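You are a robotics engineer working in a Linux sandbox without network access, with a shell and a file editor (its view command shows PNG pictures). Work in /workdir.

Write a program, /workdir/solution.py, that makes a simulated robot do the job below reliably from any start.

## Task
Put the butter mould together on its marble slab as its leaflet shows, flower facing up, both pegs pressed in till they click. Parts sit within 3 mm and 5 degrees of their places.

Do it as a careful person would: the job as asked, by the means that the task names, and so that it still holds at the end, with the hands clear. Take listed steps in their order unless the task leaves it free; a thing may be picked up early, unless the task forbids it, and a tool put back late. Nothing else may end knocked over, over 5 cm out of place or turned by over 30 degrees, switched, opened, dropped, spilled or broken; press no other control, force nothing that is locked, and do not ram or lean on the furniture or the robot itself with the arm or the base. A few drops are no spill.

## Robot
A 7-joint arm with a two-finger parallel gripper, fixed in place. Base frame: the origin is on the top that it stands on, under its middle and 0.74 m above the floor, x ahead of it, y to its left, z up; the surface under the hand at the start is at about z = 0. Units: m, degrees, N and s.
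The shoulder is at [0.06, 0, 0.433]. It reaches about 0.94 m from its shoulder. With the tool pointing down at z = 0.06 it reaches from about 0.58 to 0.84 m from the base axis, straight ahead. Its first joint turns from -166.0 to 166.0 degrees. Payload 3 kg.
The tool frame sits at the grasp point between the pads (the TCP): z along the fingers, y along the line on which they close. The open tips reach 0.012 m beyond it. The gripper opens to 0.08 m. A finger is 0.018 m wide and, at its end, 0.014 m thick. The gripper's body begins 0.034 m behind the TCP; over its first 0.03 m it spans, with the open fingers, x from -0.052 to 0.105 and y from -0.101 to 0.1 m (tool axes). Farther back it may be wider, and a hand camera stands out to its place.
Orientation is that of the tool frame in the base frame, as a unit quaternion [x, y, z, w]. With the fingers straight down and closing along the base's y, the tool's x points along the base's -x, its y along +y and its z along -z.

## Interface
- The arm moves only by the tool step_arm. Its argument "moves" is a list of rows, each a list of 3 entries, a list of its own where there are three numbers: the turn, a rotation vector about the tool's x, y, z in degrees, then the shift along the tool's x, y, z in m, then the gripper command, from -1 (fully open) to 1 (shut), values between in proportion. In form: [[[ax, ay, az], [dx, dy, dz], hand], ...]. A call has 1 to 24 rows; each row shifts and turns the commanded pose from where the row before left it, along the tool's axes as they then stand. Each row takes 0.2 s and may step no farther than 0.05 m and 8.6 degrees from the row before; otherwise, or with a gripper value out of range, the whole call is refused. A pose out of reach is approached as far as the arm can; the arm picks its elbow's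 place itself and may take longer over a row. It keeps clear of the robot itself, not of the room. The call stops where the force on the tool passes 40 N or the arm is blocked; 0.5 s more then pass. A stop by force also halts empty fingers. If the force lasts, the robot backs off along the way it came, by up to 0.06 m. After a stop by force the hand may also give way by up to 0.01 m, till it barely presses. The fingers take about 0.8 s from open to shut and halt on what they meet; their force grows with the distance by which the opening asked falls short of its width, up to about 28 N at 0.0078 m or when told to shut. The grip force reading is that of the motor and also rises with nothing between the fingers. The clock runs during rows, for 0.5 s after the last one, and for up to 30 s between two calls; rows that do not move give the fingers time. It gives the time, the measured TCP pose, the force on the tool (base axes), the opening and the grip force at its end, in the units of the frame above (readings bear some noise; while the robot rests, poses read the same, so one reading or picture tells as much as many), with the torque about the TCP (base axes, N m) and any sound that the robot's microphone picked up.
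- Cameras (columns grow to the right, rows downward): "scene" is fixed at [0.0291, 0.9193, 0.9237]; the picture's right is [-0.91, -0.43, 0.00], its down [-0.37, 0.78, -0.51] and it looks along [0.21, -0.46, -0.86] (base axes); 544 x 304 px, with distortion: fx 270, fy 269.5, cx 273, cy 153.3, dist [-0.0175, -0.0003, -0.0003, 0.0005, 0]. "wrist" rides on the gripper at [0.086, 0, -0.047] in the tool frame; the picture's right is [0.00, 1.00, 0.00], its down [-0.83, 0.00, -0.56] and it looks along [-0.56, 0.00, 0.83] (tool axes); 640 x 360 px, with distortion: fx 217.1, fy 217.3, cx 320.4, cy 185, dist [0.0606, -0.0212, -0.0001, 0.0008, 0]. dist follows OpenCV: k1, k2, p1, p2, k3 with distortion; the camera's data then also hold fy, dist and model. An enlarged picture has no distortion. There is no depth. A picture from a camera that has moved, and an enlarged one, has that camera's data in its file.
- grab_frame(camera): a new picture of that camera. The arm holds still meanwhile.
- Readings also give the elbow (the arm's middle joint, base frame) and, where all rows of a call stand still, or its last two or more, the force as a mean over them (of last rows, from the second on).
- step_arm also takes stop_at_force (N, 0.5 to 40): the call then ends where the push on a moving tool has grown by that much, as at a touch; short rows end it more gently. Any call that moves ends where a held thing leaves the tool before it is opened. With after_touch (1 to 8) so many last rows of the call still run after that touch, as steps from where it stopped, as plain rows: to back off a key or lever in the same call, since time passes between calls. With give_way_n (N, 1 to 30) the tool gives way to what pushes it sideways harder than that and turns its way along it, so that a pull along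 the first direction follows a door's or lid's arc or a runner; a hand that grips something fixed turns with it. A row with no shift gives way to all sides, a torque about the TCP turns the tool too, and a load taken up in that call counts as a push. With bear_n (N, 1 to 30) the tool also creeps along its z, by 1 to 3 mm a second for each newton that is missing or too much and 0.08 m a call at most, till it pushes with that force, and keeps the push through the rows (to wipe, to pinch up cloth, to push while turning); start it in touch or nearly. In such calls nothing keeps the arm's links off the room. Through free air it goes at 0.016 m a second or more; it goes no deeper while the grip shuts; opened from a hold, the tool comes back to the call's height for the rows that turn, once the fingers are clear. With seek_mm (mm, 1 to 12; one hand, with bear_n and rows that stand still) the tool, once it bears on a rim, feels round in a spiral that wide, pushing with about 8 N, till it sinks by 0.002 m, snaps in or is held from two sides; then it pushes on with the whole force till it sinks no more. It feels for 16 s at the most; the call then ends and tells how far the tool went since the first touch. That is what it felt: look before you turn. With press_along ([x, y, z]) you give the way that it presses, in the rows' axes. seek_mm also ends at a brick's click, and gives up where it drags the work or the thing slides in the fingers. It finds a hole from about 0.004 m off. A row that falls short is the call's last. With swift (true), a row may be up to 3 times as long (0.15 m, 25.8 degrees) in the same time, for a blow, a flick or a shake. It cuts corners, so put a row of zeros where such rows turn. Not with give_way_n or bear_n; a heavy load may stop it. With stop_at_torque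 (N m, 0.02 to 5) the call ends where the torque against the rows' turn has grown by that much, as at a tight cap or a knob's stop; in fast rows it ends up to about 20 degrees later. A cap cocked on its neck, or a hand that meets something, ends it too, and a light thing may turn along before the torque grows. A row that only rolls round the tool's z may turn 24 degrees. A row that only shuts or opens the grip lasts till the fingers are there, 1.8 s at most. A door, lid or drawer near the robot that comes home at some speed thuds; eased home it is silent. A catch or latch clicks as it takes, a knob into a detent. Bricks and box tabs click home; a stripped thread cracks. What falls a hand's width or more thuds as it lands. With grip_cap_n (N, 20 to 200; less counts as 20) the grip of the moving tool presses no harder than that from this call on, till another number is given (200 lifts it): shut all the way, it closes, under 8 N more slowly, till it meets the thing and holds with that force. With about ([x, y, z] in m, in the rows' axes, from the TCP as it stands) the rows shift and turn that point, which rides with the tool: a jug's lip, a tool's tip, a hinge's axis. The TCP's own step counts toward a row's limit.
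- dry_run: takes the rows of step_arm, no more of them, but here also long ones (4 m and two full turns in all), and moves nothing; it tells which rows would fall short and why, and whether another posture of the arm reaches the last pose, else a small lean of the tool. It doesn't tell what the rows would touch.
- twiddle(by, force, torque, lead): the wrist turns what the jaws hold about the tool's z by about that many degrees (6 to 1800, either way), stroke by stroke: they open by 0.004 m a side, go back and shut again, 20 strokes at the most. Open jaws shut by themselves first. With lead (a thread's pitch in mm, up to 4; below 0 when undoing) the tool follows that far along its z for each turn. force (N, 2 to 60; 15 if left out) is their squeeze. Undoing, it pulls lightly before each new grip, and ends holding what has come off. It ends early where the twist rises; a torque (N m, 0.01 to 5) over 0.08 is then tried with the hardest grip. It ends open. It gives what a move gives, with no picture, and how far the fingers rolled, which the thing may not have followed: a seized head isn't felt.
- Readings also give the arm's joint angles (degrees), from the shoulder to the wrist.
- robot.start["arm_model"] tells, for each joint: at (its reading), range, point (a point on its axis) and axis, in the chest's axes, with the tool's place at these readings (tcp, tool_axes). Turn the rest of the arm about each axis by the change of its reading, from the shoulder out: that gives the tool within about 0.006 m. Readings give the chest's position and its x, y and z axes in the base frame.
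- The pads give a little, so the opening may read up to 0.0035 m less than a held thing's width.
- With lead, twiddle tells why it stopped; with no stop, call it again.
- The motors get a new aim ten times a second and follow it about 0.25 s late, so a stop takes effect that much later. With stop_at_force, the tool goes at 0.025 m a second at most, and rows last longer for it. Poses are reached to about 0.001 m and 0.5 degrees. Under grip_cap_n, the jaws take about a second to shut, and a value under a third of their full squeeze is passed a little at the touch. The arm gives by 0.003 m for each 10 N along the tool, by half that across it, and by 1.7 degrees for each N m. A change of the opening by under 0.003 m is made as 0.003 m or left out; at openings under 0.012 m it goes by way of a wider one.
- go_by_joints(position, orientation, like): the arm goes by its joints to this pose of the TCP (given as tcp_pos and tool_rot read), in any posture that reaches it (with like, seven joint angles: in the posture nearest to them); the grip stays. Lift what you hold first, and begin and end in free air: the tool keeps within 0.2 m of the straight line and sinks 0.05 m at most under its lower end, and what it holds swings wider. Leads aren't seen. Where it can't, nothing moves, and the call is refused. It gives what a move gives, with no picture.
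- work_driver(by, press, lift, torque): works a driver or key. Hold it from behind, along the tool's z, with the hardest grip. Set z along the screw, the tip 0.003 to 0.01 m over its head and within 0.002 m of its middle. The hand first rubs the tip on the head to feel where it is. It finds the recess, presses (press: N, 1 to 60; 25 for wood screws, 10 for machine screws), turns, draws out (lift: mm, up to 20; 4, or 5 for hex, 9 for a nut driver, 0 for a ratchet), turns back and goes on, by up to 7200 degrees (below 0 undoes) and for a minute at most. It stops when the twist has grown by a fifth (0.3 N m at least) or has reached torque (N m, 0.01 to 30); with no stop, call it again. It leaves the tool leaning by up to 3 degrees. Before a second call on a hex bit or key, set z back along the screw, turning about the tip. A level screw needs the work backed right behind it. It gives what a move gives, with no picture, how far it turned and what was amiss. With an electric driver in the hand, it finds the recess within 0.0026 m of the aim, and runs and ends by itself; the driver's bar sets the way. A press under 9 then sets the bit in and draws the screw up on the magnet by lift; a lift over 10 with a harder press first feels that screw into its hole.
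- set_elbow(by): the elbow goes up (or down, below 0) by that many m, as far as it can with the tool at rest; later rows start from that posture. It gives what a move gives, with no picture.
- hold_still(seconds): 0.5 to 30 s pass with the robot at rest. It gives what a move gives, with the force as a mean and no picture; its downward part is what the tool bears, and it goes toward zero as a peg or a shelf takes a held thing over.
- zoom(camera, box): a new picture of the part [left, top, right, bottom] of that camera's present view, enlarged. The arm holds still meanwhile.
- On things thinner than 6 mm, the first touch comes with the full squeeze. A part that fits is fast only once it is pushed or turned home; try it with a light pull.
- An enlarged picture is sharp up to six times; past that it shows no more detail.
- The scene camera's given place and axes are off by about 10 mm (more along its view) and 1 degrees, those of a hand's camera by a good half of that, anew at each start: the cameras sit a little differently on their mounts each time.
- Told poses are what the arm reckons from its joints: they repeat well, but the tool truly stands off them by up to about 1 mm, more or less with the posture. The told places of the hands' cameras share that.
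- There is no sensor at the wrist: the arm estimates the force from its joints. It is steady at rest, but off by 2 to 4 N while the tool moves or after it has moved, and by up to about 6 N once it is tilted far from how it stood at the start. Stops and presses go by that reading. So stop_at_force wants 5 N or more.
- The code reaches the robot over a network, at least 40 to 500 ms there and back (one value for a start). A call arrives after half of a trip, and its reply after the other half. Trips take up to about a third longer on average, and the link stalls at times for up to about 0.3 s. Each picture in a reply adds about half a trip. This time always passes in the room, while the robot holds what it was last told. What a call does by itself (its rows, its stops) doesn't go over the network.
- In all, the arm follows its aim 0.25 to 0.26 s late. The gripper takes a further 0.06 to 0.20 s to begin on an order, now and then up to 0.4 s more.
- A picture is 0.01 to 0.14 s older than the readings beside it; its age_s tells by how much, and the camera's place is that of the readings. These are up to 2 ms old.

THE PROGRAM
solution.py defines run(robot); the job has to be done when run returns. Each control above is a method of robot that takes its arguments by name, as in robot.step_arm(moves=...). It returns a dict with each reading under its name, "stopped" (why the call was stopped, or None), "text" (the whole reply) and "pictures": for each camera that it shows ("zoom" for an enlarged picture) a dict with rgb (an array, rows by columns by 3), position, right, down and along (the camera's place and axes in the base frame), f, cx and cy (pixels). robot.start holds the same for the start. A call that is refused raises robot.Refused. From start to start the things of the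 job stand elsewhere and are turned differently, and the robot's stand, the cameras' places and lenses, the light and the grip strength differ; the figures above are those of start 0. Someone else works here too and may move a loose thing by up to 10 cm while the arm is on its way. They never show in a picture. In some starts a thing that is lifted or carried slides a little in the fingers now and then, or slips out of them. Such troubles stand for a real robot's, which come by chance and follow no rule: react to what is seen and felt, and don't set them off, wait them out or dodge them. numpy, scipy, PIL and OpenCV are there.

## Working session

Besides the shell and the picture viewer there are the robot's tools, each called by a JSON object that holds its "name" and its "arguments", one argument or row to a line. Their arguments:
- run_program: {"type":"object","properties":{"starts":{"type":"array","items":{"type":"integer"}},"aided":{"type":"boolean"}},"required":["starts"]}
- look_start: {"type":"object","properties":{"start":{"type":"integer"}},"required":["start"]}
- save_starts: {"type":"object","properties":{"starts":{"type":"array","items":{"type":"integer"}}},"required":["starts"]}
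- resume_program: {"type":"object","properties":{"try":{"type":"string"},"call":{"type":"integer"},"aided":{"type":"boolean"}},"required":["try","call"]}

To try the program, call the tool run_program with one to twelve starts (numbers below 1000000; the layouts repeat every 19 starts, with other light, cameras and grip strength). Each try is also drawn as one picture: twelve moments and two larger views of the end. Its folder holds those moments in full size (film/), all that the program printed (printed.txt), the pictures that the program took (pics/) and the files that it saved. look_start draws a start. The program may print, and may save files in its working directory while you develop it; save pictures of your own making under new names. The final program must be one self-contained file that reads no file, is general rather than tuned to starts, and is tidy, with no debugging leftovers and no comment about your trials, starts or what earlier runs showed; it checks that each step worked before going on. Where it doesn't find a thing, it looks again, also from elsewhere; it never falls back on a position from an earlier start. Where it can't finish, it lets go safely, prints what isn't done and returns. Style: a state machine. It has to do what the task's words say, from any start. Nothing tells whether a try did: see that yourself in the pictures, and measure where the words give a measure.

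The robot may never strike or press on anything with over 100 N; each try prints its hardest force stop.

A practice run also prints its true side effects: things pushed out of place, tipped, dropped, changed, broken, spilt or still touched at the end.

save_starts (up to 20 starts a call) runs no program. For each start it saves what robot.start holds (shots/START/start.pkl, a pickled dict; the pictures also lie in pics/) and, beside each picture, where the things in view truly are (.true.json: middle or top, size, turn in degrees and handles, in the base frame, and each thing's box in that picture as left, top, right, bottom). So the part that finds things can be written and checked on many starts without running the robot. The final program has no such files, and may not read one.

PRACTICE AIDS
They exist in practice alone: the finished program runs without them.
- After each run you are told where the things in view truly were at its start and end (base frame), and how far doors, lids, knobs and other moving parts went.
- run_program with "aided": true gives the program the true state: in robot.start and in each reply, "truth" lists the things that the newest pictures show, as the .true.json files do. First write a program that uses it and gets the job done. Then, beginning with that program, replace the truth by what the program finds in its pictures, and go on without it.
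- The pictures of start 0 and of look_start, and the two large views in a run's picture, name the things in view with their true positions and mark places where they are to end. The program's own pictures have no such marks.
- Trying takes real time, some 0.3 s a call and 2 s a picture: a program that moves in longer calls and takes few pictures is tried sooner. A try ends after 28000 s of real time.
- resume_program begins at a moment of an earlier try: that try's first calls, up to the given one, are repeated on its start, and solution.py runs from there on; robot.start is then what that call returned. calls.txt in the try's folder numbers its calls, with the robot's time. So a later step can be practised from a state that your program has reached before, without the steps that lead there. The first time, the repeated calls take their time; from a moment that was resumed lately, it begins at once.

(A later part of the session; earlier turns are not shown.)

```bash
cd /workdir; cat src/d_vision.py src/d_vision_find.py
```

```text
# ------------------------------------------------------------------------------------- pictures

def ramp(values, low, high):
    return np.clip((values - low) / (high - low), 0, 1)


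def sampled(image, pixels, method=cv2.INTER_LINEAR):
    """The values of an image at an array of pixel positions."""
    flat = pixels.reshape(-1, 2).astype(np.float32)
    rows = np.concatenate([flat, np.zeros((-len(flat) % 1000 or 1000, 2), np.float32)]).reshape(-1, 1000, 2)
    values = cv2.remap(image, rows, None, method, borderMode=cv2.BORDER_REPLICATE)
    return values.reshape(-1, *image.shape[2:])[:len(flat)].reshape(pixels.shape[:-1] + image.shape[2:])


def hidden(points, lens, bodies):
    """Which points are hidden from the lens by convex bodies, given as stacks of planes."""
    covered = np.zeros(len(points), bool)
    for planes in bodies:
        at_point = np.moveaxis(planes[..., :3] @ points.T, -1, 0) + planes[..., 3] + .08
        at_lens = planes[..., :3] @ lens + planes[..., 3] + .08
        crossing = at_point / np.where(at_point == at_lens, 1e-9, at_point - at_lens)
        enters = np.where(at_point > 0, np.where(at_lens < 0, crossing, 1), 0).max(-1)
        leaves = np.where(at_lens > 0, np.where(at_point < 0, crossing, 0), 1).min(-1)
        covered |= (enters < leaves).any(1)
    return covered


def octants(normals):
    """Which of eight directions the edges with these normals have in a picture."""
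    return np.round(np.degrees(np.arctan2(normals[:, 1], normals[:, 0])) / 22.5).astype(int) % 8


HUES = {'wood': (-58, 50), 'green': (-148, 28), 'blue': (122, 38)}


class Eye:
    """What is learnt about the hand's camera: where it truly sits in its told frame, and its colour cast."""

    def __init__(self):
        self.mount, self.cast = np.eye(4), np.zeros(3, np.float32)

    def calibrate(self, slab, views, others, reaches):
        """Fits the mount together with the slab's pose, and takes the marble as white; tells how well it fits."""
        fit = refine([slab], views, others, shift(*slab.centre), np.array([6, 6, .4, .05, .05, 3]), reaches=reaches, calibrate=True)
        slab.pose, self.mount = fit.motion @ slab.pose, self.mount @ fit.mount
        rim = carry(slab.pose, grid(np.linspace(-100, 100, 30), both_ways(48, 58), [24]))
        colours = np.concatenate([sampled(view.image, view.project(rim))[view.shows(view.project(rim))] for view in views])
        light = np.log(colours[colours.max(1) <= max(240, np.quantile(colours.max(1), .1))] + 6)
        self.cast = np.median(light - light[:, 1:2], 0).astype(np.float32)
        return fit.support


class View:
    """A picture of the hand's camera; some boxes that ride with the tool are in its way."""

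    def __init__(self, picture, in_the_way, eye):
        self.image = cv2.GaussianBlur(picture['rgb'].astype(np.float32), (0, 0), .7)
        self.told, self.eye = camera_pose(picture), eye
        self.tool = self.told @ inverse(CAMERA_IN_TOOL)
        self.focal = np.array([picture['f'], picture.get('fy', picture['f'])])
        self.middle = np.array([picture['cx'], picture['cy']])
        self.distortion = picture.get('dist', np.zeros(5))
        self.size = np.array(self.image.shape[1::-1])
        self.hand = Boxes(self.tool @ in_the_way.poses, in_the_way.halves + 1.5 * X)
        self.spreads, self.taken = {}, np.zeros(self.image.shape[:2], np.uint8)

    @property
    def camera(self):
        return self.told @ self.eye.mount

    def project(self, points):
        """The pixel positions of points; those outside the field of view land far off the picture."""
        local = carry(inverse(self.camera), points)
        x, y = np.moveaxis(local[..., :2] / np.maximum(local[..., 2:], 1e-3), -1, 0)
        k1, k2, p1, p2, k3 = self.distortion
        r = np.minimum(x * x + y * y, 3.3)
        radial = 1 + r * (k1 + r * (k2 + r * k3))
        bent = np.stack([x * radial + 2 * p1 * x * y + p2 * (r + 2 * x * x),
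                         y * radial + 2 * p2 * x * y + p1 * (r + 2 * y * y)], -1)
        return np.where(r[..., None] < 3.3, self.focal * bent + self.middle, -1e4)

    def shows(self, pixels, border=3):
        return ((pixels >= border) & (pixels < self.size - 1 - border)).all(-1)

    def box_round(self, points, tool):
        """The part of such a picture that would show these points with the tool at another pose."""
        pixels = np.clip(self.project(carry(self.tool @ inverse(tool), points)), 0, self.size)
        half = self.size / 2 * np.clip((np.ptp(pixels, axis=0) / self.size).max() + .04, 1 / 6, 1)
        middle = np.clip((pixels.min(0) + pixels.max(0)) / 2, half, self.size - half)
        return [int(edge) for edge in (*(middle - half), *(middle + half))]

    def sharpness(self, point):
        """Pixels for each mm at a point."""
        return self.focal[0] / np.linalg.norm(point - self.camera[:3, 3])

    def colour(self, kind):
        """How well each pixel fits a kind of surface, from 0 to 1, and how far that can be trusted."""
        light = np.log(self.image + 6) - self.eye.cast
        red, blue = light[..., 0] - light[..., 1], light[..., 2] - light[..., 1]
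        chroma, hue = np.hypot(red, blue), np.degrees(np.arctan2(blue, red))
        fits = {name: ramp(chroma, .06, .13) * ramp(np.abs(wrapped(hue - middle)), width + 6, width - 6)
                for name, (middle, width) in HUES.items()}
        fits['white'] = ramp(chroma, .22, .15) * ramp(light[..., 1], 3.4, 3.8)
        glare = ramp(chroma, .14, .08) * ramp(self.image.max(2), 190, 220)
        masked = np.maximum(glare, fits['wood'] * (kind in ('white', 'blue')))
        return fits[kind], self.unblocked * (1 - .9 * masked * (1 - fits[kind]))

    def clear_of(self, boxes):
        """Which pixels show none of these boxes."""
        free = np.ones(self.image.shape[:2], np.float32)
        for pose, half in zip(boxes.poses, boxes.halves):
            pixels = self.project(carry(pose, (half + 1) * grid(*[np.linspace(-1, 1, 5)] * 3)))
            pixels = pixels[pixels[:, 0] > -1e4].astype(np.int32)
            if len(pixels):
                cv2.fillConvexPoly(free, cv2.convexHull(pixels), 0)
        return free

    @cached_property
    def unblocked(self):
        return self.clear_of(self.hand)

    @property
    def ground(self):
        """For each pixel of an enlarged picture, the point at the table's height that it shows."""
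        slopes = (np.dstack(np.meshgrid(*map(np.arange, self.size))) - self.middle) / self.focal
        rays = slopes @ self.camera[:3, :2].T + self.camera[:3, 2]
        return self.camera[:3, 3] - rays * self.camera[2, 3] / np.minimum(rays[..., 2:], -1e-3)

    def beyond(self, known):
        """The same picture, but edges that these things account for no longer count; each octant has a bit for that."""
        view = copy(self)
        points, normals, _ = self.outline(known, [], 1)
        marks, (columns, rows) = np.zeros((8, *self.taken.shape), np.uint8), self.project(points).round().astype(int).T
        marks[(octants(normals) + [[-1], [0], [1]]) % 8, rows, columns] = 1
        view.taken = self.taken | sum(cv2.dilate(layer, np.ones((5, 5))) << bit for bit, layer in enumerate(marks))
        return view

    def spread_edges(self, radius):
        """Maps of how near an edge is, for eight directions."""
        radius = min((1, 2, 3, 5, 8), key=lambda step: abs(step - radius))
        if radius not in self.spreads:
            scale, maps = 1 / 8 / (self.image.mean(2, keepdims=True) + 25), []
            right, down = (cv2.Sobel(self.image, -1, *order) * scale for order in ((1, 0), (0, 1)))
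            slopes = [np.linalg.norm(x * right + y * down, axis=2) for x, y, _ in (towards(22.5 * i).tolist() for i in range(8))]
            for across, along in zip(slopes, slopes[4:] + slopes[:4]):
                strength = np.maximum(0, across - 2 * along - .008)
                strength = cv2.dilate(255 * strength / (strength + .03), np.ones((radius | 1,) * 2))
                maps.append(cv2.GaussianBlur(strength, (0, 0), .6 * radius).astype(np.uint8))
            self.spreads[radius] = np.array(maps)
        return self.spreads[radius]

    def outline(self, things, others, spacing):
        """Points on the edges of these things that the picture shows, the edges' normals in it, and whose they are."""
        lens, points, normals = self.camera[:3, 3], [], []
        for thing in things:
            shape, own_lens = thing.shape, carry(inverse(thing.pose), lens)
            facing = np.einsum('nkj,nj->nk', shape.normals, unit(own_lens - shape.points))
            index = np.flatnonzero(np.where(shape.sharp, facing.max(1) > .03, facing.prod(1) < 0))
            here = carry(thing.pose, shape.points[index])
            pixels = self.project(here)
            step = self.project(here + shape.pitch * shape.along[index] @ thing.pose[:3, :3].T) - pixels
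            keep = np.flatnonzero(self.shows(pixels, 5) & (shape.rank[index] * spacing < np.linalg.norm(step, axis=1)))
            keep = keep[~hidden(shape.points[index[keep]], own_lens, (planes[None] for planes in shape.planes))]
            blockers = sum((other.boxes for other in (*things, *others) if other is not thing), self.hand + STAND)
            keep = keep[~hidden(here[keep], lens, [blockers.planes()])]
            across, (columns, rows) = unit(step[:, ::-1] * (-1, 1)), pixels[keep].round().astype(int).T
            keep = keep[(self.taken[rows, columns] >> octants(across[keep])) % 2 == 0]
            points.append(here[keep])
            normals.append(across[keep])
        return np.concatenate(points), np.concatenate(normals), np.repeat(np.arange(len(things)), list(map(len, points)))

    def nearest_edges(self, pixels, normals, reach):
        """How far along its normal each pixel is from a fitting edge, and that edge's contrast."""
        steps = np.arange(-math.ceil(reach) - 1, math.ceil(reach) + 1.1, .5)
        tangents = normals[:, ::-1] * (-1, 1)
        places = (pixels[:, None, None] + steps[:, None, None] * normals[:, None, None]
                  + np.array([-2., 0, 2])[:, None] * tangents[:, None, None])
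        profiles = sampled(self.image, places, cv2.INTER_CUBIC).mean(2)
        contrast = np.linalg.norm(profiles[:, 3:-1] - profiles[:, 1:-3], axis=2) / (profiles[:, 2:-2].mean(2) + 25)
        light = np.maximum(profiles, 0) ** 1.5
        slope = np.linalg.norm(light[:, 2:] - light[:, :-2], axis=2)
        before, at, after, steps = slope[:, :-2], slope[:, 1:-1], slope[:, 2:], steps[2:-2]
        merit = (at > before) * (at >= after) * (contrast > .012) * np.sqrt(contrast) * np.exp(-1.4 * (steps / reach) ** 2)
        best = np.arange(len(pixels)), merit.argmax(1)
        nudge = .25 * (before - after)[best] / np.minimum((before - 2 * at + after)[best], -1e-9)
        found = merit[best] > 0
        return np.where(found, steps[best[1]] + nudge, 0), found * contrast[best]


# ------------------------------------------------------------------------------ fitting of poses

def twisted(twists):
    """The poses for rows of a shift and a rotation vector."""
    poses = np.tile(np.eye(4), np.shape(twists)[:-1] + (1, 1))
    poses[..., :3, :3] = Rotation.from_rotvec(twists[..., 3:], degrees=True).as_matrix()
    poses[..., :3, 3] = twists[..., :3]
    return poses


def twist_slopes(frame, points, slopes):
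    """How a twist in a frame changes values that grow by these slopes as the points move."""
    local = slopes @ frame[:3, :3]
    return np.hstack([local, np.radians(np.cross(carry(inverse(frame), points), local))])


@dataclass
class Fit:
    """The motion that makes things fit the pictures, how well they then fit, and how unexpected the motion is."""
    motion: np.ndarray
    support: float
    evidence: float
    surprise: float
    doubt: np.ndarray
    mount: np.ndarray


MOUNT_DOUBT = np.array([8, 8, 12, 1, 1, 1.])
VIEW_DOUBT = np.array([.4, .4, .4, .06, .06, .06])
SLACK = np.array([.3, .3, .1, 1.2, .1, .2])


def refine(things, views, others, frame, doubt, motion=np.eye(4), reaches=(4, 2.5, 1.5), calibrate=False):
    """Draws the edges of things, as one body, onto the edges in the pictures.

    The unknowns are twists: one of the body in the given frame, one of the camera on its mount, a small one
    for the told place of each picture, and a small one for each thing that sits slackly in the body.
    """
    one_place = all(apart(view.told, views[0].told)[0] < 1 for view in views)
    doubts = [doubt, MOUNT_DOUBT * calibrate, *[VIEW_DOUBT * (not one_place)] * len(views), *(SLACK * thing.slack for thing in things)]
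    prior, state = (np.ravel(doubts) + 1e-3) ** -2, np.zeros((len(doubts), 6))
    start = inverse(frame) @ motion @ frame
    state[0] = *start[:3, 3], *turn_of(start)
    for reach in reaches:
        motion = frame @ twisted(state[0]) @ inverse(frame)
        moved = [Thing(thing.shape, motion @ thing.pose @ own) for thing, own in zip(things, twisted(state[-len(things):]))]
        slopes, misses, contrasts = [], [], []
        for own, view in enumerate(views, 2):
            points, normals, owners = view.outline(moved, others, 5)
            seen = carry(view.camera @ inverse(twisted(state[1] + state[own])) @ inverse(view.camera), points)
            pixels = view.project(seen)
            miss, contrast = view.nearest_edges(pixels, normals, reach)
            slope = np.stack([((view.project(seen + .01 * axis) - pixels) * normals).sum(1) for axis in (X, Y, Z)], 1) * 100
            rows = np.zeros((len(points), *state.shape))
            rows[:, 0] = twist_slopes(placed(frame, (motion @ frame)[:3, 3]), points, slope)
            rows[:, 1] = rows[:, own] = -twist_slopes(view.camera, points, slope)
            for i, thing in enumerate(moved):
                rows[owners == i, i - len(things)] = twist_slopes(thing.pose, points[owners == i], slope[owners == i])
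            slopes.append(rows.reshape(-1, state.size)), misses.append(miss), contrasts.append(contrast)
        slopes, misses, contrasts = map(np.concatenate, (slopes, misses, contrasts))
        step = np.zeros(state.size)
        for width in np.geomspace(.6 * reach, max(.5, .25 * reach), 5):
            weights = np.sqrt(ramp(contrasts, 0, .08)) / (1 + ((slopes @ step - misses) / width) ** 2) ** 2 / 1.5
            normal = slopes.T @ (slopes * weights[:, None]) + np.diag(prior)
            step = np.linalg.solve(normal, slopes.T @ (weights * misses) - prior * state.ravel())
        state += step.reshape(-1, 6)
    hits = ramp(contrasts, .012, .03) * ramp(np.abs(slopes @ step - misses), 1.2, .6)
    return Fit(frame @ twisted(state[0]) @ inverse(frame), hits.sum() / (len(hits) + 5), (hits - .45).sum(),
               prior[:6] @ state[0] ** 2, np.sqrt(np.diag(np.linalg.inv(normal))[:6]), twisted(state[1]))


def search(things, views, others, frame, doubt, count=3):
    """The most promising motions of things within twice the doubt about their pose."""
    centre = things[0].centre
    lever = np.array([1, 1, 1, *[math.radians(things[0].shape.size.max() / 3)] * 3])
    outlines = []
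    for view in views:
        points, normals, _ = view.outline(things, others, 4)
        choice = spaced(np.arange(len(points)), 360 // len(views))
        outlines.append((view, points[choice], octants(normals[choice])))
    random = np.random.default_rng(0)
    twists, spread = np.zeros((1, 6)), 2 * doubt
    for number in (1500, 100, 40):
        twists = (twists[:, None] + random.uniform(-1, 1, (number, 6)) * spread * (np.arange(number) > 0)[:, None]).reshape(-1, 6)
        grain = np.sort(spread * lever)[-3:].mean() * 1.6 / number ** (1 / 3)
        motions = frame @ twisted(twists) @ inverse(frame)
        scores = -.003 * ((twists / doubt) ** 2).sum(1)
        for (view, points, directions), first in itertools.product(outlines, range(0, len(motions), 250)):
            pixels = view.project(carry(motions[first:first + 250], points))
            columns, rows = np.moveaxis(np.clip(pixels.round(), 0, view.size - 1).astype(int), -1, 0)
            near = view.spread_edges(grain * view.sharpness(centre))[directions, rows, columns] * view.shows(pixels)
            scores[first:first + 250] += near.sum(1) / 255 / max(30, sum(len(outline[1]) for outline in outlines))
        best = []
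        while len(best) < 8 and scores.max() > -1:
            best.append(twists[scores.argmax()])
            scores[np.linalg.norm((twists - best[-1]) * lever, axis=1) < max(2., 1.5 * grain)] = -1
        twists, spread = np.array(best), spread / 3.5
    return frame @ twisted(twists[:count]) @ inverse(frame)


def locate(things, views, others, frame, doubt):
    """The best fit of things whose pose is known only roughly."""
    starts = [np.eye(4), *search(things, views, others, frame, doubt)]
    fits = [refine(things, views, others, frame, doubt, start) for start in starts]
    return max(fits, key=lambda fit: fit.evidence - 1.5 * fit.surprise)


def first_mount(slab, views, others):
    """A first estimate of the camera's mount and the slab's pose, from the slab's place in each picture alone."""
    frame, doubt = shift(*slab.centre), np.array([12, 12, 7, .6, .6, 3])
    fits = [locate([slab], [view], others, frame, doubt) for view in views]
    marks = carry(slab.pose, grid((-100, 100), (-60, 60), [24]))
    seen = [carry(inverse(view.camera) @ fit.motion, marks) for view, fit in zip(views, fits)]

    def motion(state):
        return frame @ shift(*state[:2], -slab.pose[2, 3]) @ spin(state[2] * Z) @ inverse(frame)

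    def misses(state):
        return np.concatenate([state[3:] / MOUNT_DOUBT] + [
            fit.support ** 2 * (carry(view.camera @ twisted(state[3:]), own) - carry(motion(state), marks)).ravel()
            for view, fit, own in zip(views, fits, seen)])

    state = least_squares(misses, np.zeros(9), loss='soft_l1').x
    return twisted(state[3:]), motion(state) @ slab.pose


# ---------------------------------------------------------------------------- finding of things

class Hull:
    """A grid of the cells of space that have a given colour in all pictures that show them."""

    def __init__(self, views, colour, low, high, cell):
        self.low, self.cell = np.array(low, float), cell
        self.points = np.stack(np.meshgrid(*(np.arange(a, b, cell) for a, b in zip(low, high)), indexing='ij'), -1)
        agreeing, self.seeing = np.zeros((2,) + self.points.shape[:3], np.float32)
        for view in views:
            pixels = np.array([view.project(layer) for layer in self.points], np.float32)
            fits, trust = view.colour(colour)
            weight = sampled(trust, pixels) * view.shows(pixels, 0)
            agreeing += weight * sampled(cv2.dilate(fits, np.ones((3, 3))), pixels)
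            self.seeing += weight
        self.share = agreeing / (self.seeing + 1e-3)
        self.filled = ramp(self.share, .55, .95) * ramp(self.seeing, .5, 1.5)

    def holds(self, thing):
        """The share of a thing that lies in filled cells."""
        cells = np.round((carry(thing.pose, thing.shape.core) - self.low) / self.cell).astype(int)
        return self.filled[tuple(np.clip(cells, 0, np.array(self.filled.shape) - 1).T)].mean()

    def remove(self, thing, margin=3.):
        near = np.linalg.norm(self.points - thing.centre, axis=-1) < np.linalg.norm(thing.shape.size) + margin
        near &= self.filled > 0
        self.filled[near] *= thing.shape.depth(carry(inverse(thing.pose), self.points[near])) > margin

    def lumps(self, spot):
        """The filled cells, in groups that hang together, those nearest to a spot first."""
        count, labels = cv2.connectedComponents((self.filled.max(2) > .5).astype(np.uint8))
        lumps = [self.points[(labels == label)[..., None] & (self.filled > .5)] for label in range(1, count)]
        return sorted((cells for cells in lumps if len(cells) > 25), key=lambda cells: np.linalg.norm(cells - spot, axis=1).min())

    def guesses(self, shape, count):
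        """The likeliest poses of a shape that stands upright; a part is taken to stand on a tray."""
        margin, foot = int(np.linalg.norm(shape.size) * .8 / self.cell) + 5, 6 * bool(shape.pinches)
        filled = np.pad(self.filled, margin)
        strides = np.array(filled.strides) // filled.itemsize
        layer = int(np.clip((foot + shape.centre[2] - self.low[2]) / self.cell, 0, self.filled.shape[2] - 1))
        cells = np.argwhere(cv2.dilate(self.filled[..., layer], np.ones((3, 3))) > .5)
        index = (np.column_stack([cells, np.zeros(len(cells), int)]) + margin) @ strides
        heights = shape.rind[:, 2] + foot
        rind = shape.rind[(heights > 0) & (heights < self.points[..., 2].max() + self.cell)][:140]
        scores, poses = [], []
        for yaw in range(0, 360 if shape is LEAFLET else 1 if shape.round else 180, 6):
            pose = spin(yaw * Z) @ shift(*foot * Z - shape.centre * (1, 1, 0))
            steps = (np.round((carry(pose, points) - self.low * Z) / self.cell).astype(int) for points in (shape.core, rind))
            inside, outside = (filled.ravel()[index[:, None] + step @ strides].mean(1) for step in steps)
            score = inside ** 2 - .7 * outside
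            for i in np.argsort(-score)[:60]:
                scores.append(score[i])
                poses.append(shift(*self.low[:2] + self.cell * cells[i]) @ pose)
        scores, poses, chosen = np.array(scores), np.array(poses), []
        while len(chosen) < count and scores.max(initial=0) > .1:
            chosen.append(poses[scores.argmax()])
            distance, angle = misfit(shape, poses, chosen[-1])
            scores[(distance < 2 * rough_doubt(shape)[0]) & (angle < 13)] = 0
        return [pose @ spin(turn * Z) for pose in chosen for turn in ((0, 180) if len(shape.symmetries) == 1 else (0,))]


def tumbled(shape, cells, views, votes, count):
    """The poses, turned anyhow, in which a shape best covers the stray wood round some cells in the pictures."""
    random = np.random.default_rng(0)
    appeal = np.exp(sum(sampled(wood, view.project(cells)) for view, wood in zip(views, votes)) * 2.)
    middles, turned = random.choice(cells, 2000, p=appeal / appeal.sum()), Rotation.random(2000, random)
    for spread in (12, 8, 5, 3, 2, 1):
        poses = twisted(np.hstack([middles - turned.apply(shape.centre), turned.as_rotvec(degrees=True)]))
        points = carry(poses, shape.skin)
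        scores = -ramp(points[..., 2], 0, -6).sum(1)
        for view, wood in zip(views, votes):
            facing = turned.apply(unit(view.camera[:3, 3] - middles), inverse=True) @ shape.outwards.T
            pixels = view.project(points)
            scores += (np.maximum(facing, 0) * sampled(wood, pixels) * view.shows(pixels)).sum(1)
        best = []
        while len(best) < (3 * spread + count):
            best.append(scores.argmax())
            distance, angle = misfit(shape, poses, poses[best[-1]])
            scores[(distance < 12) & (angle < 20)] -= 1e3
        parents = np.repeat(best, 40)
        noise = random.normal(0, spread, (len(parents), 6)) * (np.arange(len(parents)) % 40 > 0)[:, None]
        middles, turned = middles[parents] + noise[:, :3] / 2, Rotation.from_rotvec(noise[:, 3:], degrees=True) * turned[parents]
    return list(poses[best[:count]])


def rough_doubt(shape):
    """The doubt about the pose of a thing that has only been guessed."""
    return np.array([*[5 + shape.size.max() / 25] * 2, *((3, 2.5, 2.5) if shape.pinches else (1, .2, .2)), 5])


def misfit(shape, poses, other):
    """How far poses of a shape are from another, as a distance and an angle, allowing for its symmetry."""
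    steps = inverse(other) @ poses
    distance = np.linalg.norm(steps[..., :3, :3] @ shape.centre + steps[..., :3, 3] - shape.centre, axis=-1)
    cosine = (np.einsum('...ij,kji->...k', steps[..., :3, :3], shape.symmetries[:, :3, :3]).max(-1) - 1) / 2
    return distance, np.degrees(np.arccos(np.clip(steps[..., 2, 2] if shape.round else cosine, -1, 1)))


def showing(views, thing, count=4):
    """The pictures that show a part best; for a big thing, all of them."""
    if not thing.shape.pinches:
        return views
    points = carry(thing.pose, thing.shape.core)
    worth = np.array([view.shows(view.project(points)).mean() ** 2 * view.sharpness(thing.centre) for view in views])
    return [views[i] for i in np.argsort(-worth)[:count] if worth[i] >= .25 * worth.max()]


def examine(thing, views, others, doubt, fitter=locate):
    """A thing at the pose that fits the pictures best, and that fit."""
    fit = fitter([thing], showing(views, thing), others, shift(*thing.centre), doubt)
    return Thing(thing.shape, fit.motion @ thing.pose, fit.support), fit


def settled(thing, views, others):
    """The best fit among the ways in which a thing may fill the same box: as found, level or, given several sides, askew."""
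    shape, middle = thing.shape, shift(z=thing.shape.size[2] / 2)
    halves = [middle @ spin(180 * axis) @ inverse(middle) for axis in (X, Y, Z)]
    poses = [thing.pose] + [thing.pose @ half for half in halves if misfit(shape, half, np.eye(4))[1] > 90]
    ups = np.concatenate([shape.symmetries[:, :3, :3] @ stance[2, :3] for stance in shape.stances(6)])
    for pose in list(poses):
        up = min(ups @ pose[:3, :3].T, key=slant)
        if 1 < slant(up) < 15:
            poses.append(shift(*thing.centre) @ spin(swing(up, Z)) @ shift(*-thing.centre) @ pose)
    fits = [examine(Thing(shape, pose), views, others, rough_doubt(shape), refine) for pose in poses]
    best, fit = max(fits, key=lambda found: found[1].evidence + 6 * found[0].pose[2, 2])
    if len(views) > 1:
        askew, other = examine(best, views, others, np.array([3, 3, 4, 12, 12, 3.]))
        if other.evidence > max(fit.evidence + 12, fit.evidence * 1.1):
            return askew
    return best


def leaned(peg, view):
    """A held peg, leaned between the pads so that its tip lies where the shaft's colour ends in a picture."""
    scale, (top, tip) = view.sharpness(peg.pose[:3, 3]), view.project(carry(peg.pose, [55 * Z, 0 * Z]))
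    along = unit(tip - top)
    steps = np.arange(0, np.linalg.norm(tip - top) + 25 * scale, .25)
    colours = sampled(view.image, top + steps[:, None, None] * along + grid((-scale, 0, scale)) * along[::-1] * (-1, 1)).mean(1)
    light = np.log(colours + 12)
    change = light[20:] - light[:-20]
    brighter = change.mean(1)
    strength = np.linalg.norm(change - brighter[:, None], axis=1) + .12 * np.abs(brighter)
    first = np.argmax((strength[:-2] > min(.12, .6 * strength.max())) & (strength[:-2] >= strength[2:]))
    leans = view.tool @ twisted(np.arange(-20, 20, .05)[:, None] * np.eye(6)[4]) @ inverse(view.tool) @ peg.pose
    ends = ((view.project(carry(leans, PEG.corners[PEG.corners[:, 2] < 2])) - top) @ along).max(1)
    return Thing(PEG, leans[np.abs(ends - steps[first + 11]).argmin()])


def overlap(thing, others):
    """The share of a thing that lies within others, apart from the stands."""
    core = carry(thing.pose, thing.shape.core)
    return sum((other.shape.depth(carry(inverse(other.pose), core)) < -1.5).mean()
               for other in others if other.shape not in (RAILS, HOLDER))


def stray_share(thing, views, votes):
    """The share of a thing that the pictures show as stray wood."""
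    places = [view.project(carry(thing.pose, thing.shape.core)) for view in views]
    return sum((np.maximum(sampled(wood, pixels), 0) * view.shows(pixels)).mean()
               for view, wood, pixels in zip(views, votes, places)) / len(views)


def recognise(wanted, hull, views, known, guesses, least, votes=()):
    """Things of the wanted shapes that a hull holds and that edges of their own in the pictures bear out so well.

    Few edges do only for a thing that also accounts for stray wood.
    """
    wanted, found, views = list(wanted), [], [view.beyond(known) for view in views]
    while wanted:
        missing = len(wanted)
        fits = [examine(Thing(shape, pose), views, known + found, rough_doubt(shape))
                for shape in dict.fromkeys(wanted) for pose in guesses(shape)]
        for thing, _ in sorted(fits, key=lambda pair: -pair[1].evidence):
            share, others = .6 if thing.shape.pinches else .3, known + found
            if thing.shape in wanted and thing.support > least and hull.holds(thing) > share and overlap(thing, others) < .2:
                _, fit = examine(thing, views, others, np.ones(6), refine)
                if fit.support > least and fit.evidence + 40 * stray_share(thing, views, votes) > 30:
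                    wanted.remove(thing.shape)
                    found.append(thing)
                    hull.remove(thing)
                    views = [view.beyond([thing]) for view in views]
                    votes = [wood * view.clear_of(thing.boxes) for view, wood in zip(views, votes)]
        if len(wanted) == missing:
            break
    return found
```

```bash
cd /workdir; cat dev/lg.sh dev/sm.sh; for s in 78 81; do echo "=== $s"; grep -nE "!!|plan " runs/034_start$s/log.txt | cut -c1-170; done
```

```text
#!/bin/bash
# lg.sh RUN : compact log
sed 's/stopped in row/row/; s/: the force on the tool changed by as much as was asked; the commanded pose now lies on the row.s line, as far along as the tool got//; s/ truetilt / t/g; s/  */ /g' /workdir/runs/$1/log.txt | grep -v 'took .* cpu' | cut -c1-${2:-230}
#!/bin/bash
# sm.sh RUN FROM TO [width]: log between call numbers, without listings
/workdir/dev/lg.sh $1 400 | awk -v a=$2 -v b=$3 '/^[A-Z_]+ #/{n=substr($2,2)+0} n>=a&&n<=b' | sed 's/ real=[0-9]*//; s/ slab [-0-9. ]*yaw [-0-9.]* tilt [0-9.]*//; s/heard=None //; s/step_arm stopped=//; s/\. / /g; s/\.\]/]/g' | grep -v '^\(RELEASE\|VERIFY\|CHOOSE\|BRING\|GRIP\)' | cut -c1-${4:-170}
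=== 78
32:   plan flower print cost 2.3 hold [40.   0.  17.5] tilt 10 w 54 drop 2 seat q [ 67.  38.  -6. 146. -13.   5. -18.] [ 66.  49.  -1. 107.  -5.  32. -20.]
39:   !! bring: the part slipped out of the fingers
54:   plan flower print cost 2.3 hold [40.   0.  17.5] tilt 10 w 54 drop 2 seat q [ 67.  38.  -7. 146. -15.   5. -16.] [ 66.  49.  -1. 107.  -5.  32. -20.]
72:   plan long board cost 0.4 hold [ 0.  0. 66.] tilt 10 w 12 drop 0.0 seat q [ 73.  71.  -1.  61.   4.  38. -16.] [ 60.  37.   7. 132.  13.   1. -38.]
79:   !! bring: the part slipped out of the fingers
93:   plan long board cost 0.4 hold [ 0.  0. 66.] tilt 10 w 12 drop 0.0 seat q [ 72.  71.   0.  61.   4.  38. -16.] [ 60.  37.   7. 132.  13.   1. -38.]
122:   plan long board cost 1.5 hold [15.  0. 66.] tilt 10 w 12 drop 0.0 seat q [  58.   73.   15.   60.  -16.   40. -192.] [  34.   42.   17.  126.  -36.    7. -188.]
141:   plan short board cost 0.6 hold [ 0.  0. 58.] tilt 0 w 10 drop 0.0 seat q [ 77.  63.  -1.  75.   2.  42. -10.] [ 65.  43.   0. 113.  -1.  24.  66.]
147:   !! FORCED DROP short board 205.2 635.4 67.3 yaw 83.4 tilt 3.3
148:   !! bring: forced
160:   plan short board cost 1.0 hold [ 0.  0. 64.] tilt 4 w 10 drop 0.0 seat q [ 74.  42.   1. 118.   7.  23. -18.] [ 65.  42.   0. 113.  -1.  24.  66.]
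162:   !! approach: the short board is not where it was
174:   plan short board cost 2.4 hold [-10.   0.  64.] tilt 30 w 10 drop 0.0 seat q [  72.   75.    8.   64.   -4.   12. -190.] [ 75.  43.  -6. 114. -63.  27. -52.]
193:   plan short board cost 10.2 hold [  0. -12.  12.] tilt 71 w 63 drop 0.0 rest 95.0 490.0 5.0 yaw 90.0 tilt 90.0 q [101.  60.  -6.  99. -69.  72. -24.] [  83.   46.  
197:   !! grip: the fingers did not close squarely on the short board
208:   plan short board cost 12.7 hold [  0. -12.  12.] tilt 70 w 63 drop 0.0 rest 95.0 490.0 5.0 yaw 90.0 tilt 90.0 q [102.  59.  -7. 100. -69.  70. -22.] [  83.   46.  
210:   !! approach: the short board is not where it was
221:   plan short board cost 0.8 hold [ 0.  0. 58.] tilt 1 w 63 drop 0.0 rest 60.0 490.0 0.0 yaw 90.0 tilt 0.0 q [ 76.  45.  -0. 117.  -4.  18.  84.] [ 90.  38.  -0. 133.
225:   !! grip: the fingers did not close squarely on the short board
236:   plan short board cost 1.3 hold [ 0.  0. 58.] tilt 10 w 63 drop 0.0 rest 60.0 490.0 0.0 yaw -90.0 tilt 0.0 q [ 81.  45.  -5. 118. -23.  16. -76.] [ 85.  38.   6. 13
240:   !! grip: the fingers did not close squarely on the short board
251:   plan short board cost 1.8 hold [ 0.  0. 58.] tilt 21 w 63 drop 0.0 rest 60.0 490.0 0.0 yaw -0.0 tilt 0.0 q [104.  49. -24. 118. -11.  16. 102.] [  90.   41.    0. 
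255:   !! grip: the fingers did not close squarely on the short board
266:   plan short board cost 2.0 hold [ 0.  0. 58.] tilt 27 w 63 drop 0.0 rest 60.0 490.0 0.0 yaw 90.0 tilt 0.0 q [ 83.  45.  -4. 114. -54.  31. -48.] [ 99.  40.  -4. 125
270:   !! grip: the fingers did not close squarely on the short board
281:   plan short board cost 1.9 hold [ 0.  0. 58.] tilt 20 w 63 drop 0.0 rest 60.0 490.0 0.0 yaw -90.0 tilt 0.0 q [ 70.  45.   4. 114.  35.  30.  44.] [ 96.  39.  -5. 12
285:   !! grip: the fingers did not close squarely on the short board
296:   plan short board cost 1.0 hold [ 0.  0. 64.] tilt 3 w 10 drop 0.0 seat q [  74.   43.    2.  117.   -2.   24. -190.] [ 59.  33.   0. 135.  -1.  12.  60.]
298:   !! approach: the short board is not where it was
310:   !! make_room: there is no way to take the short board
322:   !! make_room: there is no way to take the short board
334:   !! make_room: there is no way to take the short board
346:   !! make_room: there is no way to take the short board
348:   !! not done: a short board is not in its place
349:   !! not done: a yoke is not in its place
350:   !! not done: a yoke is not in its place
351:   !! not done: a peg is not in its place
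352:   !! not done: a peg is not in its place
353:   !! not done: a plunger is not in its place
=== 81
32:   plan flower print cost 5.1 hold [-30.    0.   19.5] tilt 10 w 54 drop 0 seat q [ 11.  38. -12. 156. 125.  22. -36.] [ 53.  35. -11. 150. 129.  18.   2.]
37:   !! grip: the fingers did not close squarely on the flower print
53:   plan plunger cost 1.4 hold [-2.2 -3.9 76. ] tilt 10 w 26 drop 0.0 rest 40.0 470.0 0.0 yaw -132.6 tilt 0.0 q [-13.  23.  10. 165.  27.   2.   0.] [ 94.  35.  -1. 131
63:   plan flower print cost 5.7 hold [-30.    0.   19.5] tilt 10 w 54 drop 0 seat q [ -60.   45.   15.  150. -144.    8.    6.] [  53.   35.  -11.  150.  129.   18. -178
79:   plan long board cost 0.8 hold [ 0.  0. 66.] tilt 0 w 12 drop 0.0 seat q [ 57.  39.  -0. 126.   0.  15. -34.] [ 34.  26.  -1. 164.  -1.  -9. -58.]
85:   !! FORCED DROP long board 337.0 447.8 47.8 yaw -89.5 tilt 4.5
86:   !! bring: forced
120:   plan long board cost 1.9 hold [15.  0. 66.] tilt 10 w 12 drop 0.0 seat q [ 65.  38.  -2. 123.  -7.  28. -20.] [ 61.  25. -22. 164. -46.  -2.  -6.]
149:   !! make_room: there is no way to take the long board
163:   !! make_room: there is no way to take the long board
177:   !! make_room: there is no way to take the long board
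191:   !! make_room: there is no way to take the long board
205:   !! make_room: there is no way to take the long board
207:   !! not done: a long board is not in its place
208:   !! not done: a short board is not in its place
209:   !! not done: a short board is not in its place
210:   !! not done: a yoke is not in its place
211:   !! not done: a yoke is not in its place
212:   !! not done: a peg is not in its place
213:   !! not done: a peg is not in its place
214:   !! not done: a plunger is not in its place
```

```bash
cd /workdir; dev/lg.sh 034_start78 200 | sed -n '145,232p' | grep -vE '^ (long board|yoke|peg|plunger) ' | cut -c1-260
```

```text
CHOOSE #186 t=441 real=1718
 plan short board cost 1.0 hold [ 0. 0. 64.] tilt 4 w 10 drop 0.0 seat q [ 74. 42. 1. 118. 7. 23. -18.] [ 65. 42. 0. 113. -1. 24. 66.]
APPROACH #186 t=441 real=1721
 !! approach: the short board is not where it was
CHOOSE #190 t=468 real=1773
SEARCH #190 t=468 real=1773
 short board 241.2 812.7 6.9 yaw 85.4 tilt 0.2 [err [ 0.1 -0.3 -1.1] 0 t0]
 short board 194.5 548.9 62.3 yaw 85.5 tilt 179.0 [err [-0.1 2.4 -4.7] 28 t90]
CHOOSE #196 t=479 real=1837
 plan short board cost 2.4 hold [-10. 0. 64.] tilt 30 w 10 drop 0.0 seat q [ 72. 75. 8. 64. -4. 12. -190.] [ 75. 43. -6. 114. -63. 27. -52.]
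APPROACH #196 t=479 real=1839
 short board 242.0 814.1 8.0 yaw 85.3 tilt 1.2 [err [0.6 0.5 0. ] 0 t0]
GRIP #200 t=506 real=1897
 width 9.9 q [ 72. 75. 7. 64. -6. 11. -188.]
BRING #204 t=514 real=1913
ALIGN #208 t=520 real=1942
 #210 sup 0.88 0.74 d0.08 off [-2. 0.2 96.9] [-0.1 0.9 -0. ] hold [-10.1 -0.1 62.2] 31.1 slab 310.9 479.3 -0.2 yaw 90.0 tilt 0.2 [err [ 0.2 -1.1 -0.4] -0 t1] [err [ 0.9 -0.7 -0.2] -0 t0]
 #213 sup 0.87 0.74 d0.06 off [-0.2 -0.3 75.9] [-0. 0.2 -0. ] hold [-10.1 -0.1 62.1] 31.3 slab 310.8 479.6 -0.1 yaw 90.0 tilt 0.2 [err [ 0.4 -0.5 0.7] -0 t0] [err [ 0.8 -0.4 -0.1] 0 t0]
INSERT #213 t=526 real=1979
 #215 step_arm stopped=row 2 heard=None f=[-0.1, -0.7, 3.0] tcp=[300.8 540.2 86.2] w=9.9 q=[ 76. 43. -8. 113. -63. 27. -51.]
 ends [-0.2 -0.6 0.7] q [ 76. 43. -8. 113. -63. 27. -51.]
RELEASE #215 t=536 real=2015
VERIFY #217 t=540 real=2024
 check short board [ 0.3 -0.2 0. ] 0.5 0.96 123 112 
 check long board [ 0.4 -0.5 0. ] 0.3 0.91 222 221 
 check long board [-0.4 0.1 0.4] 0.4 0.85 189 188 
 check flower print [ 0.1 -0.1 0.3] 0.4 0.91 214 204 
CHOOSE #218 t=540 real=2030
 plan short board cost 10.2 hold [ 0. -12. 12.] tilt 71 w 63 drop 0.0 rest 95.0 490.0 5.0 yaw 90.0 tilt 90.0 q [101. 60. -6. 99. -69. 72. -24.] [ 83. 46. 4. 123. 53. 21. -146.]
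APPROACH #218 t=540 real=2032
 short board 197.3 548.2 61.0 yaw 85.9 tilt 178.2 [err [ 3.4 2.5 -6. ] 28 t90]
GRIP #222 t=550 real=2054
 !! grip: the fingers did not close squarely on the short board
CHOOSE #228 t=562 real=2076
SEARCH #228 t=562 real=2076
 short board 194.3 545.8 62.1 yaw 85.5 tilt 179.0 [err [-0.6 -2.6 -4.9] 90 t90]
CHOOSE #235 t=572 real=2118
 plan short board cost 12.7 hold [ 0. -12. 12.] tilt 70 w 63 drop 0.0 rest 95.0 490.0 5.0 yaw 90.0 tilt 90.0 q [102. 59. -7. 100. -69. 70. -22.] [ 83. 46. 4. 123. 53. 21. -146.]
APPROACH #235 t=572 real=2123
 !! approach: the short board is not where it was
CHOOSE #239 t=590 real=2160
SEARCH #239 t=590 real=2160
 short board 196.5 551.9 -5.7 yaw 85.7 tilt 1.4 [err [ 0.7 2.9 -2.7] 90 t90]
CHOOSE #245 t=601 real=2208
 plan short board cost 0.8 hold [ 0. 0. 58.] tilt 1 w 63 drop 0.0 rest 60.0 490.0 0.0 yaw 90.0 tilt 0.0 q [ 76. 45. -0. 117. -4. 18. 84.] [ 90. 38. -0. 133. 0. 9. 90.]
APPROACH #245 t=601 real=2210
 short board 196.3 552.5 -6.1 yaw 85.9 tilt 1.3 [err [ 0.5 3.3 -3.1] 90 t90]
GRIP #248 t=623 real=2260
 !! grip: the fingers did not close squarely on the short board
CHOOSE #253 t=634 real=2280
SEARCH #253 t=634 real=2280
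 short board 194.3 550.3 -6.1 yaw 85.9 tilt 1.2 [err [-0.6 -3.4 -3.1] 6 t90]
CHOOSE #259 t=644 real=2328
 plan short board cost 1.3 hold [ 0. 0. 58.] tilt 10 w 63 drop 0.0 rest 60.0 490.0 0.0 yaw -90.0 tilt 0.0 q [ 81. 45. -5. 118. -23. 16. -76.] [ 85. 38. 6. 131. 30. 13. 60.]
APPROACH #259 t=644 real=2330
 short board 193.9 549.8 -2.7 yaw 86.0 tilt 2.3 [err [ 0.3 -3.3 0.2] 6 t90]
GRIP #262 t=666 real=2377
 !! grip: the fingers did not close squarely on the short board
CHOOSE #268 t=678 real=2404
SEARCH #268 t=678 real=2404
 short board 195.2 547.4 -5.8 yaw 86.4 tilt 0.6 [err [-0.2 -2.6 -2.8] -90 t90]
```

```bash
cd /workdir; ls runs/034_start78 runs/034_start78/film | head -40; cat dev/z10.py
```

```text
runs/034_start78:
calls.txt
film
film.png
log.pkl
log.txt
pics
printed.txt
solution.py
states.pkl

runs/034_start78/film:
00_0s.png
01_24s.png
02_77s.png
03_125s.png
04_182s.png
05_246s.png
06_319s.png
07_394s.png
08_499s.png
09_622s.png
10_801s.png
11_955s.png
from cases import *
import full
allc={(c[0],c[1]):c for c in searches(['024','025','026','028'])}
ims=[]
for a in sys.argv[1:]:
    n,k=a.split(':');c=allc[(n.replace('_','_start'),int(k))]
    j,V,spot,T=load(*c);s=j.scene
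    near=[t for t in T if np.linalg.norm((np.array(t['centre'])*1e3-spot)[:2])<190 and min([error(s.in_place(p),[t])[0] for p in s.filled],default=99)>20]
    s.loose=[p for p in s.loose if error(p,T)[0]<30 or np.linalg.norm((p.centre-spot)[:2])>170 and not any(NAMES[t['name']] is p.shape and (t.get('tilt') or 0)>5 for t in near)]
    old=list(s.loose)
    s.find_parts(V,spot,True)
    new=[p for p in s.loose if p not in old]
    for p in new:
        O=s.things(p);B=[v.beyond(O) for v in V];_,f=examine(p,B,O,np.ones(6),refine)
        st=[]
        keep=s.loose;s.loose=[q for q in keep if q is not p]
        for v in V:
            w=s.stray_pixels(v,[]);pts=carry(p.pose,p.shape.core);px=v.project(pts);x=sampled(w,px)*v.shows(px);st.append('%.2f/%.2f'%(np.maximum(x,0).mean(),np.minimum(x,0).mean()))
        s.loose=keep
        print(a,p.shape.name,desc(p.pose),'err %.0f'%error(p,T)[0],'%.2f %.0f'%(f.support,f.evidence),'overlap %.2f'%overlap(p,O),st)
    ims+=[draw(v,new,s.things(*new)) for v in V]
sheet(ims,'/tmp/%s.png'%('a' if len(sys.argv)%2 else 'b'),3,.8)
```

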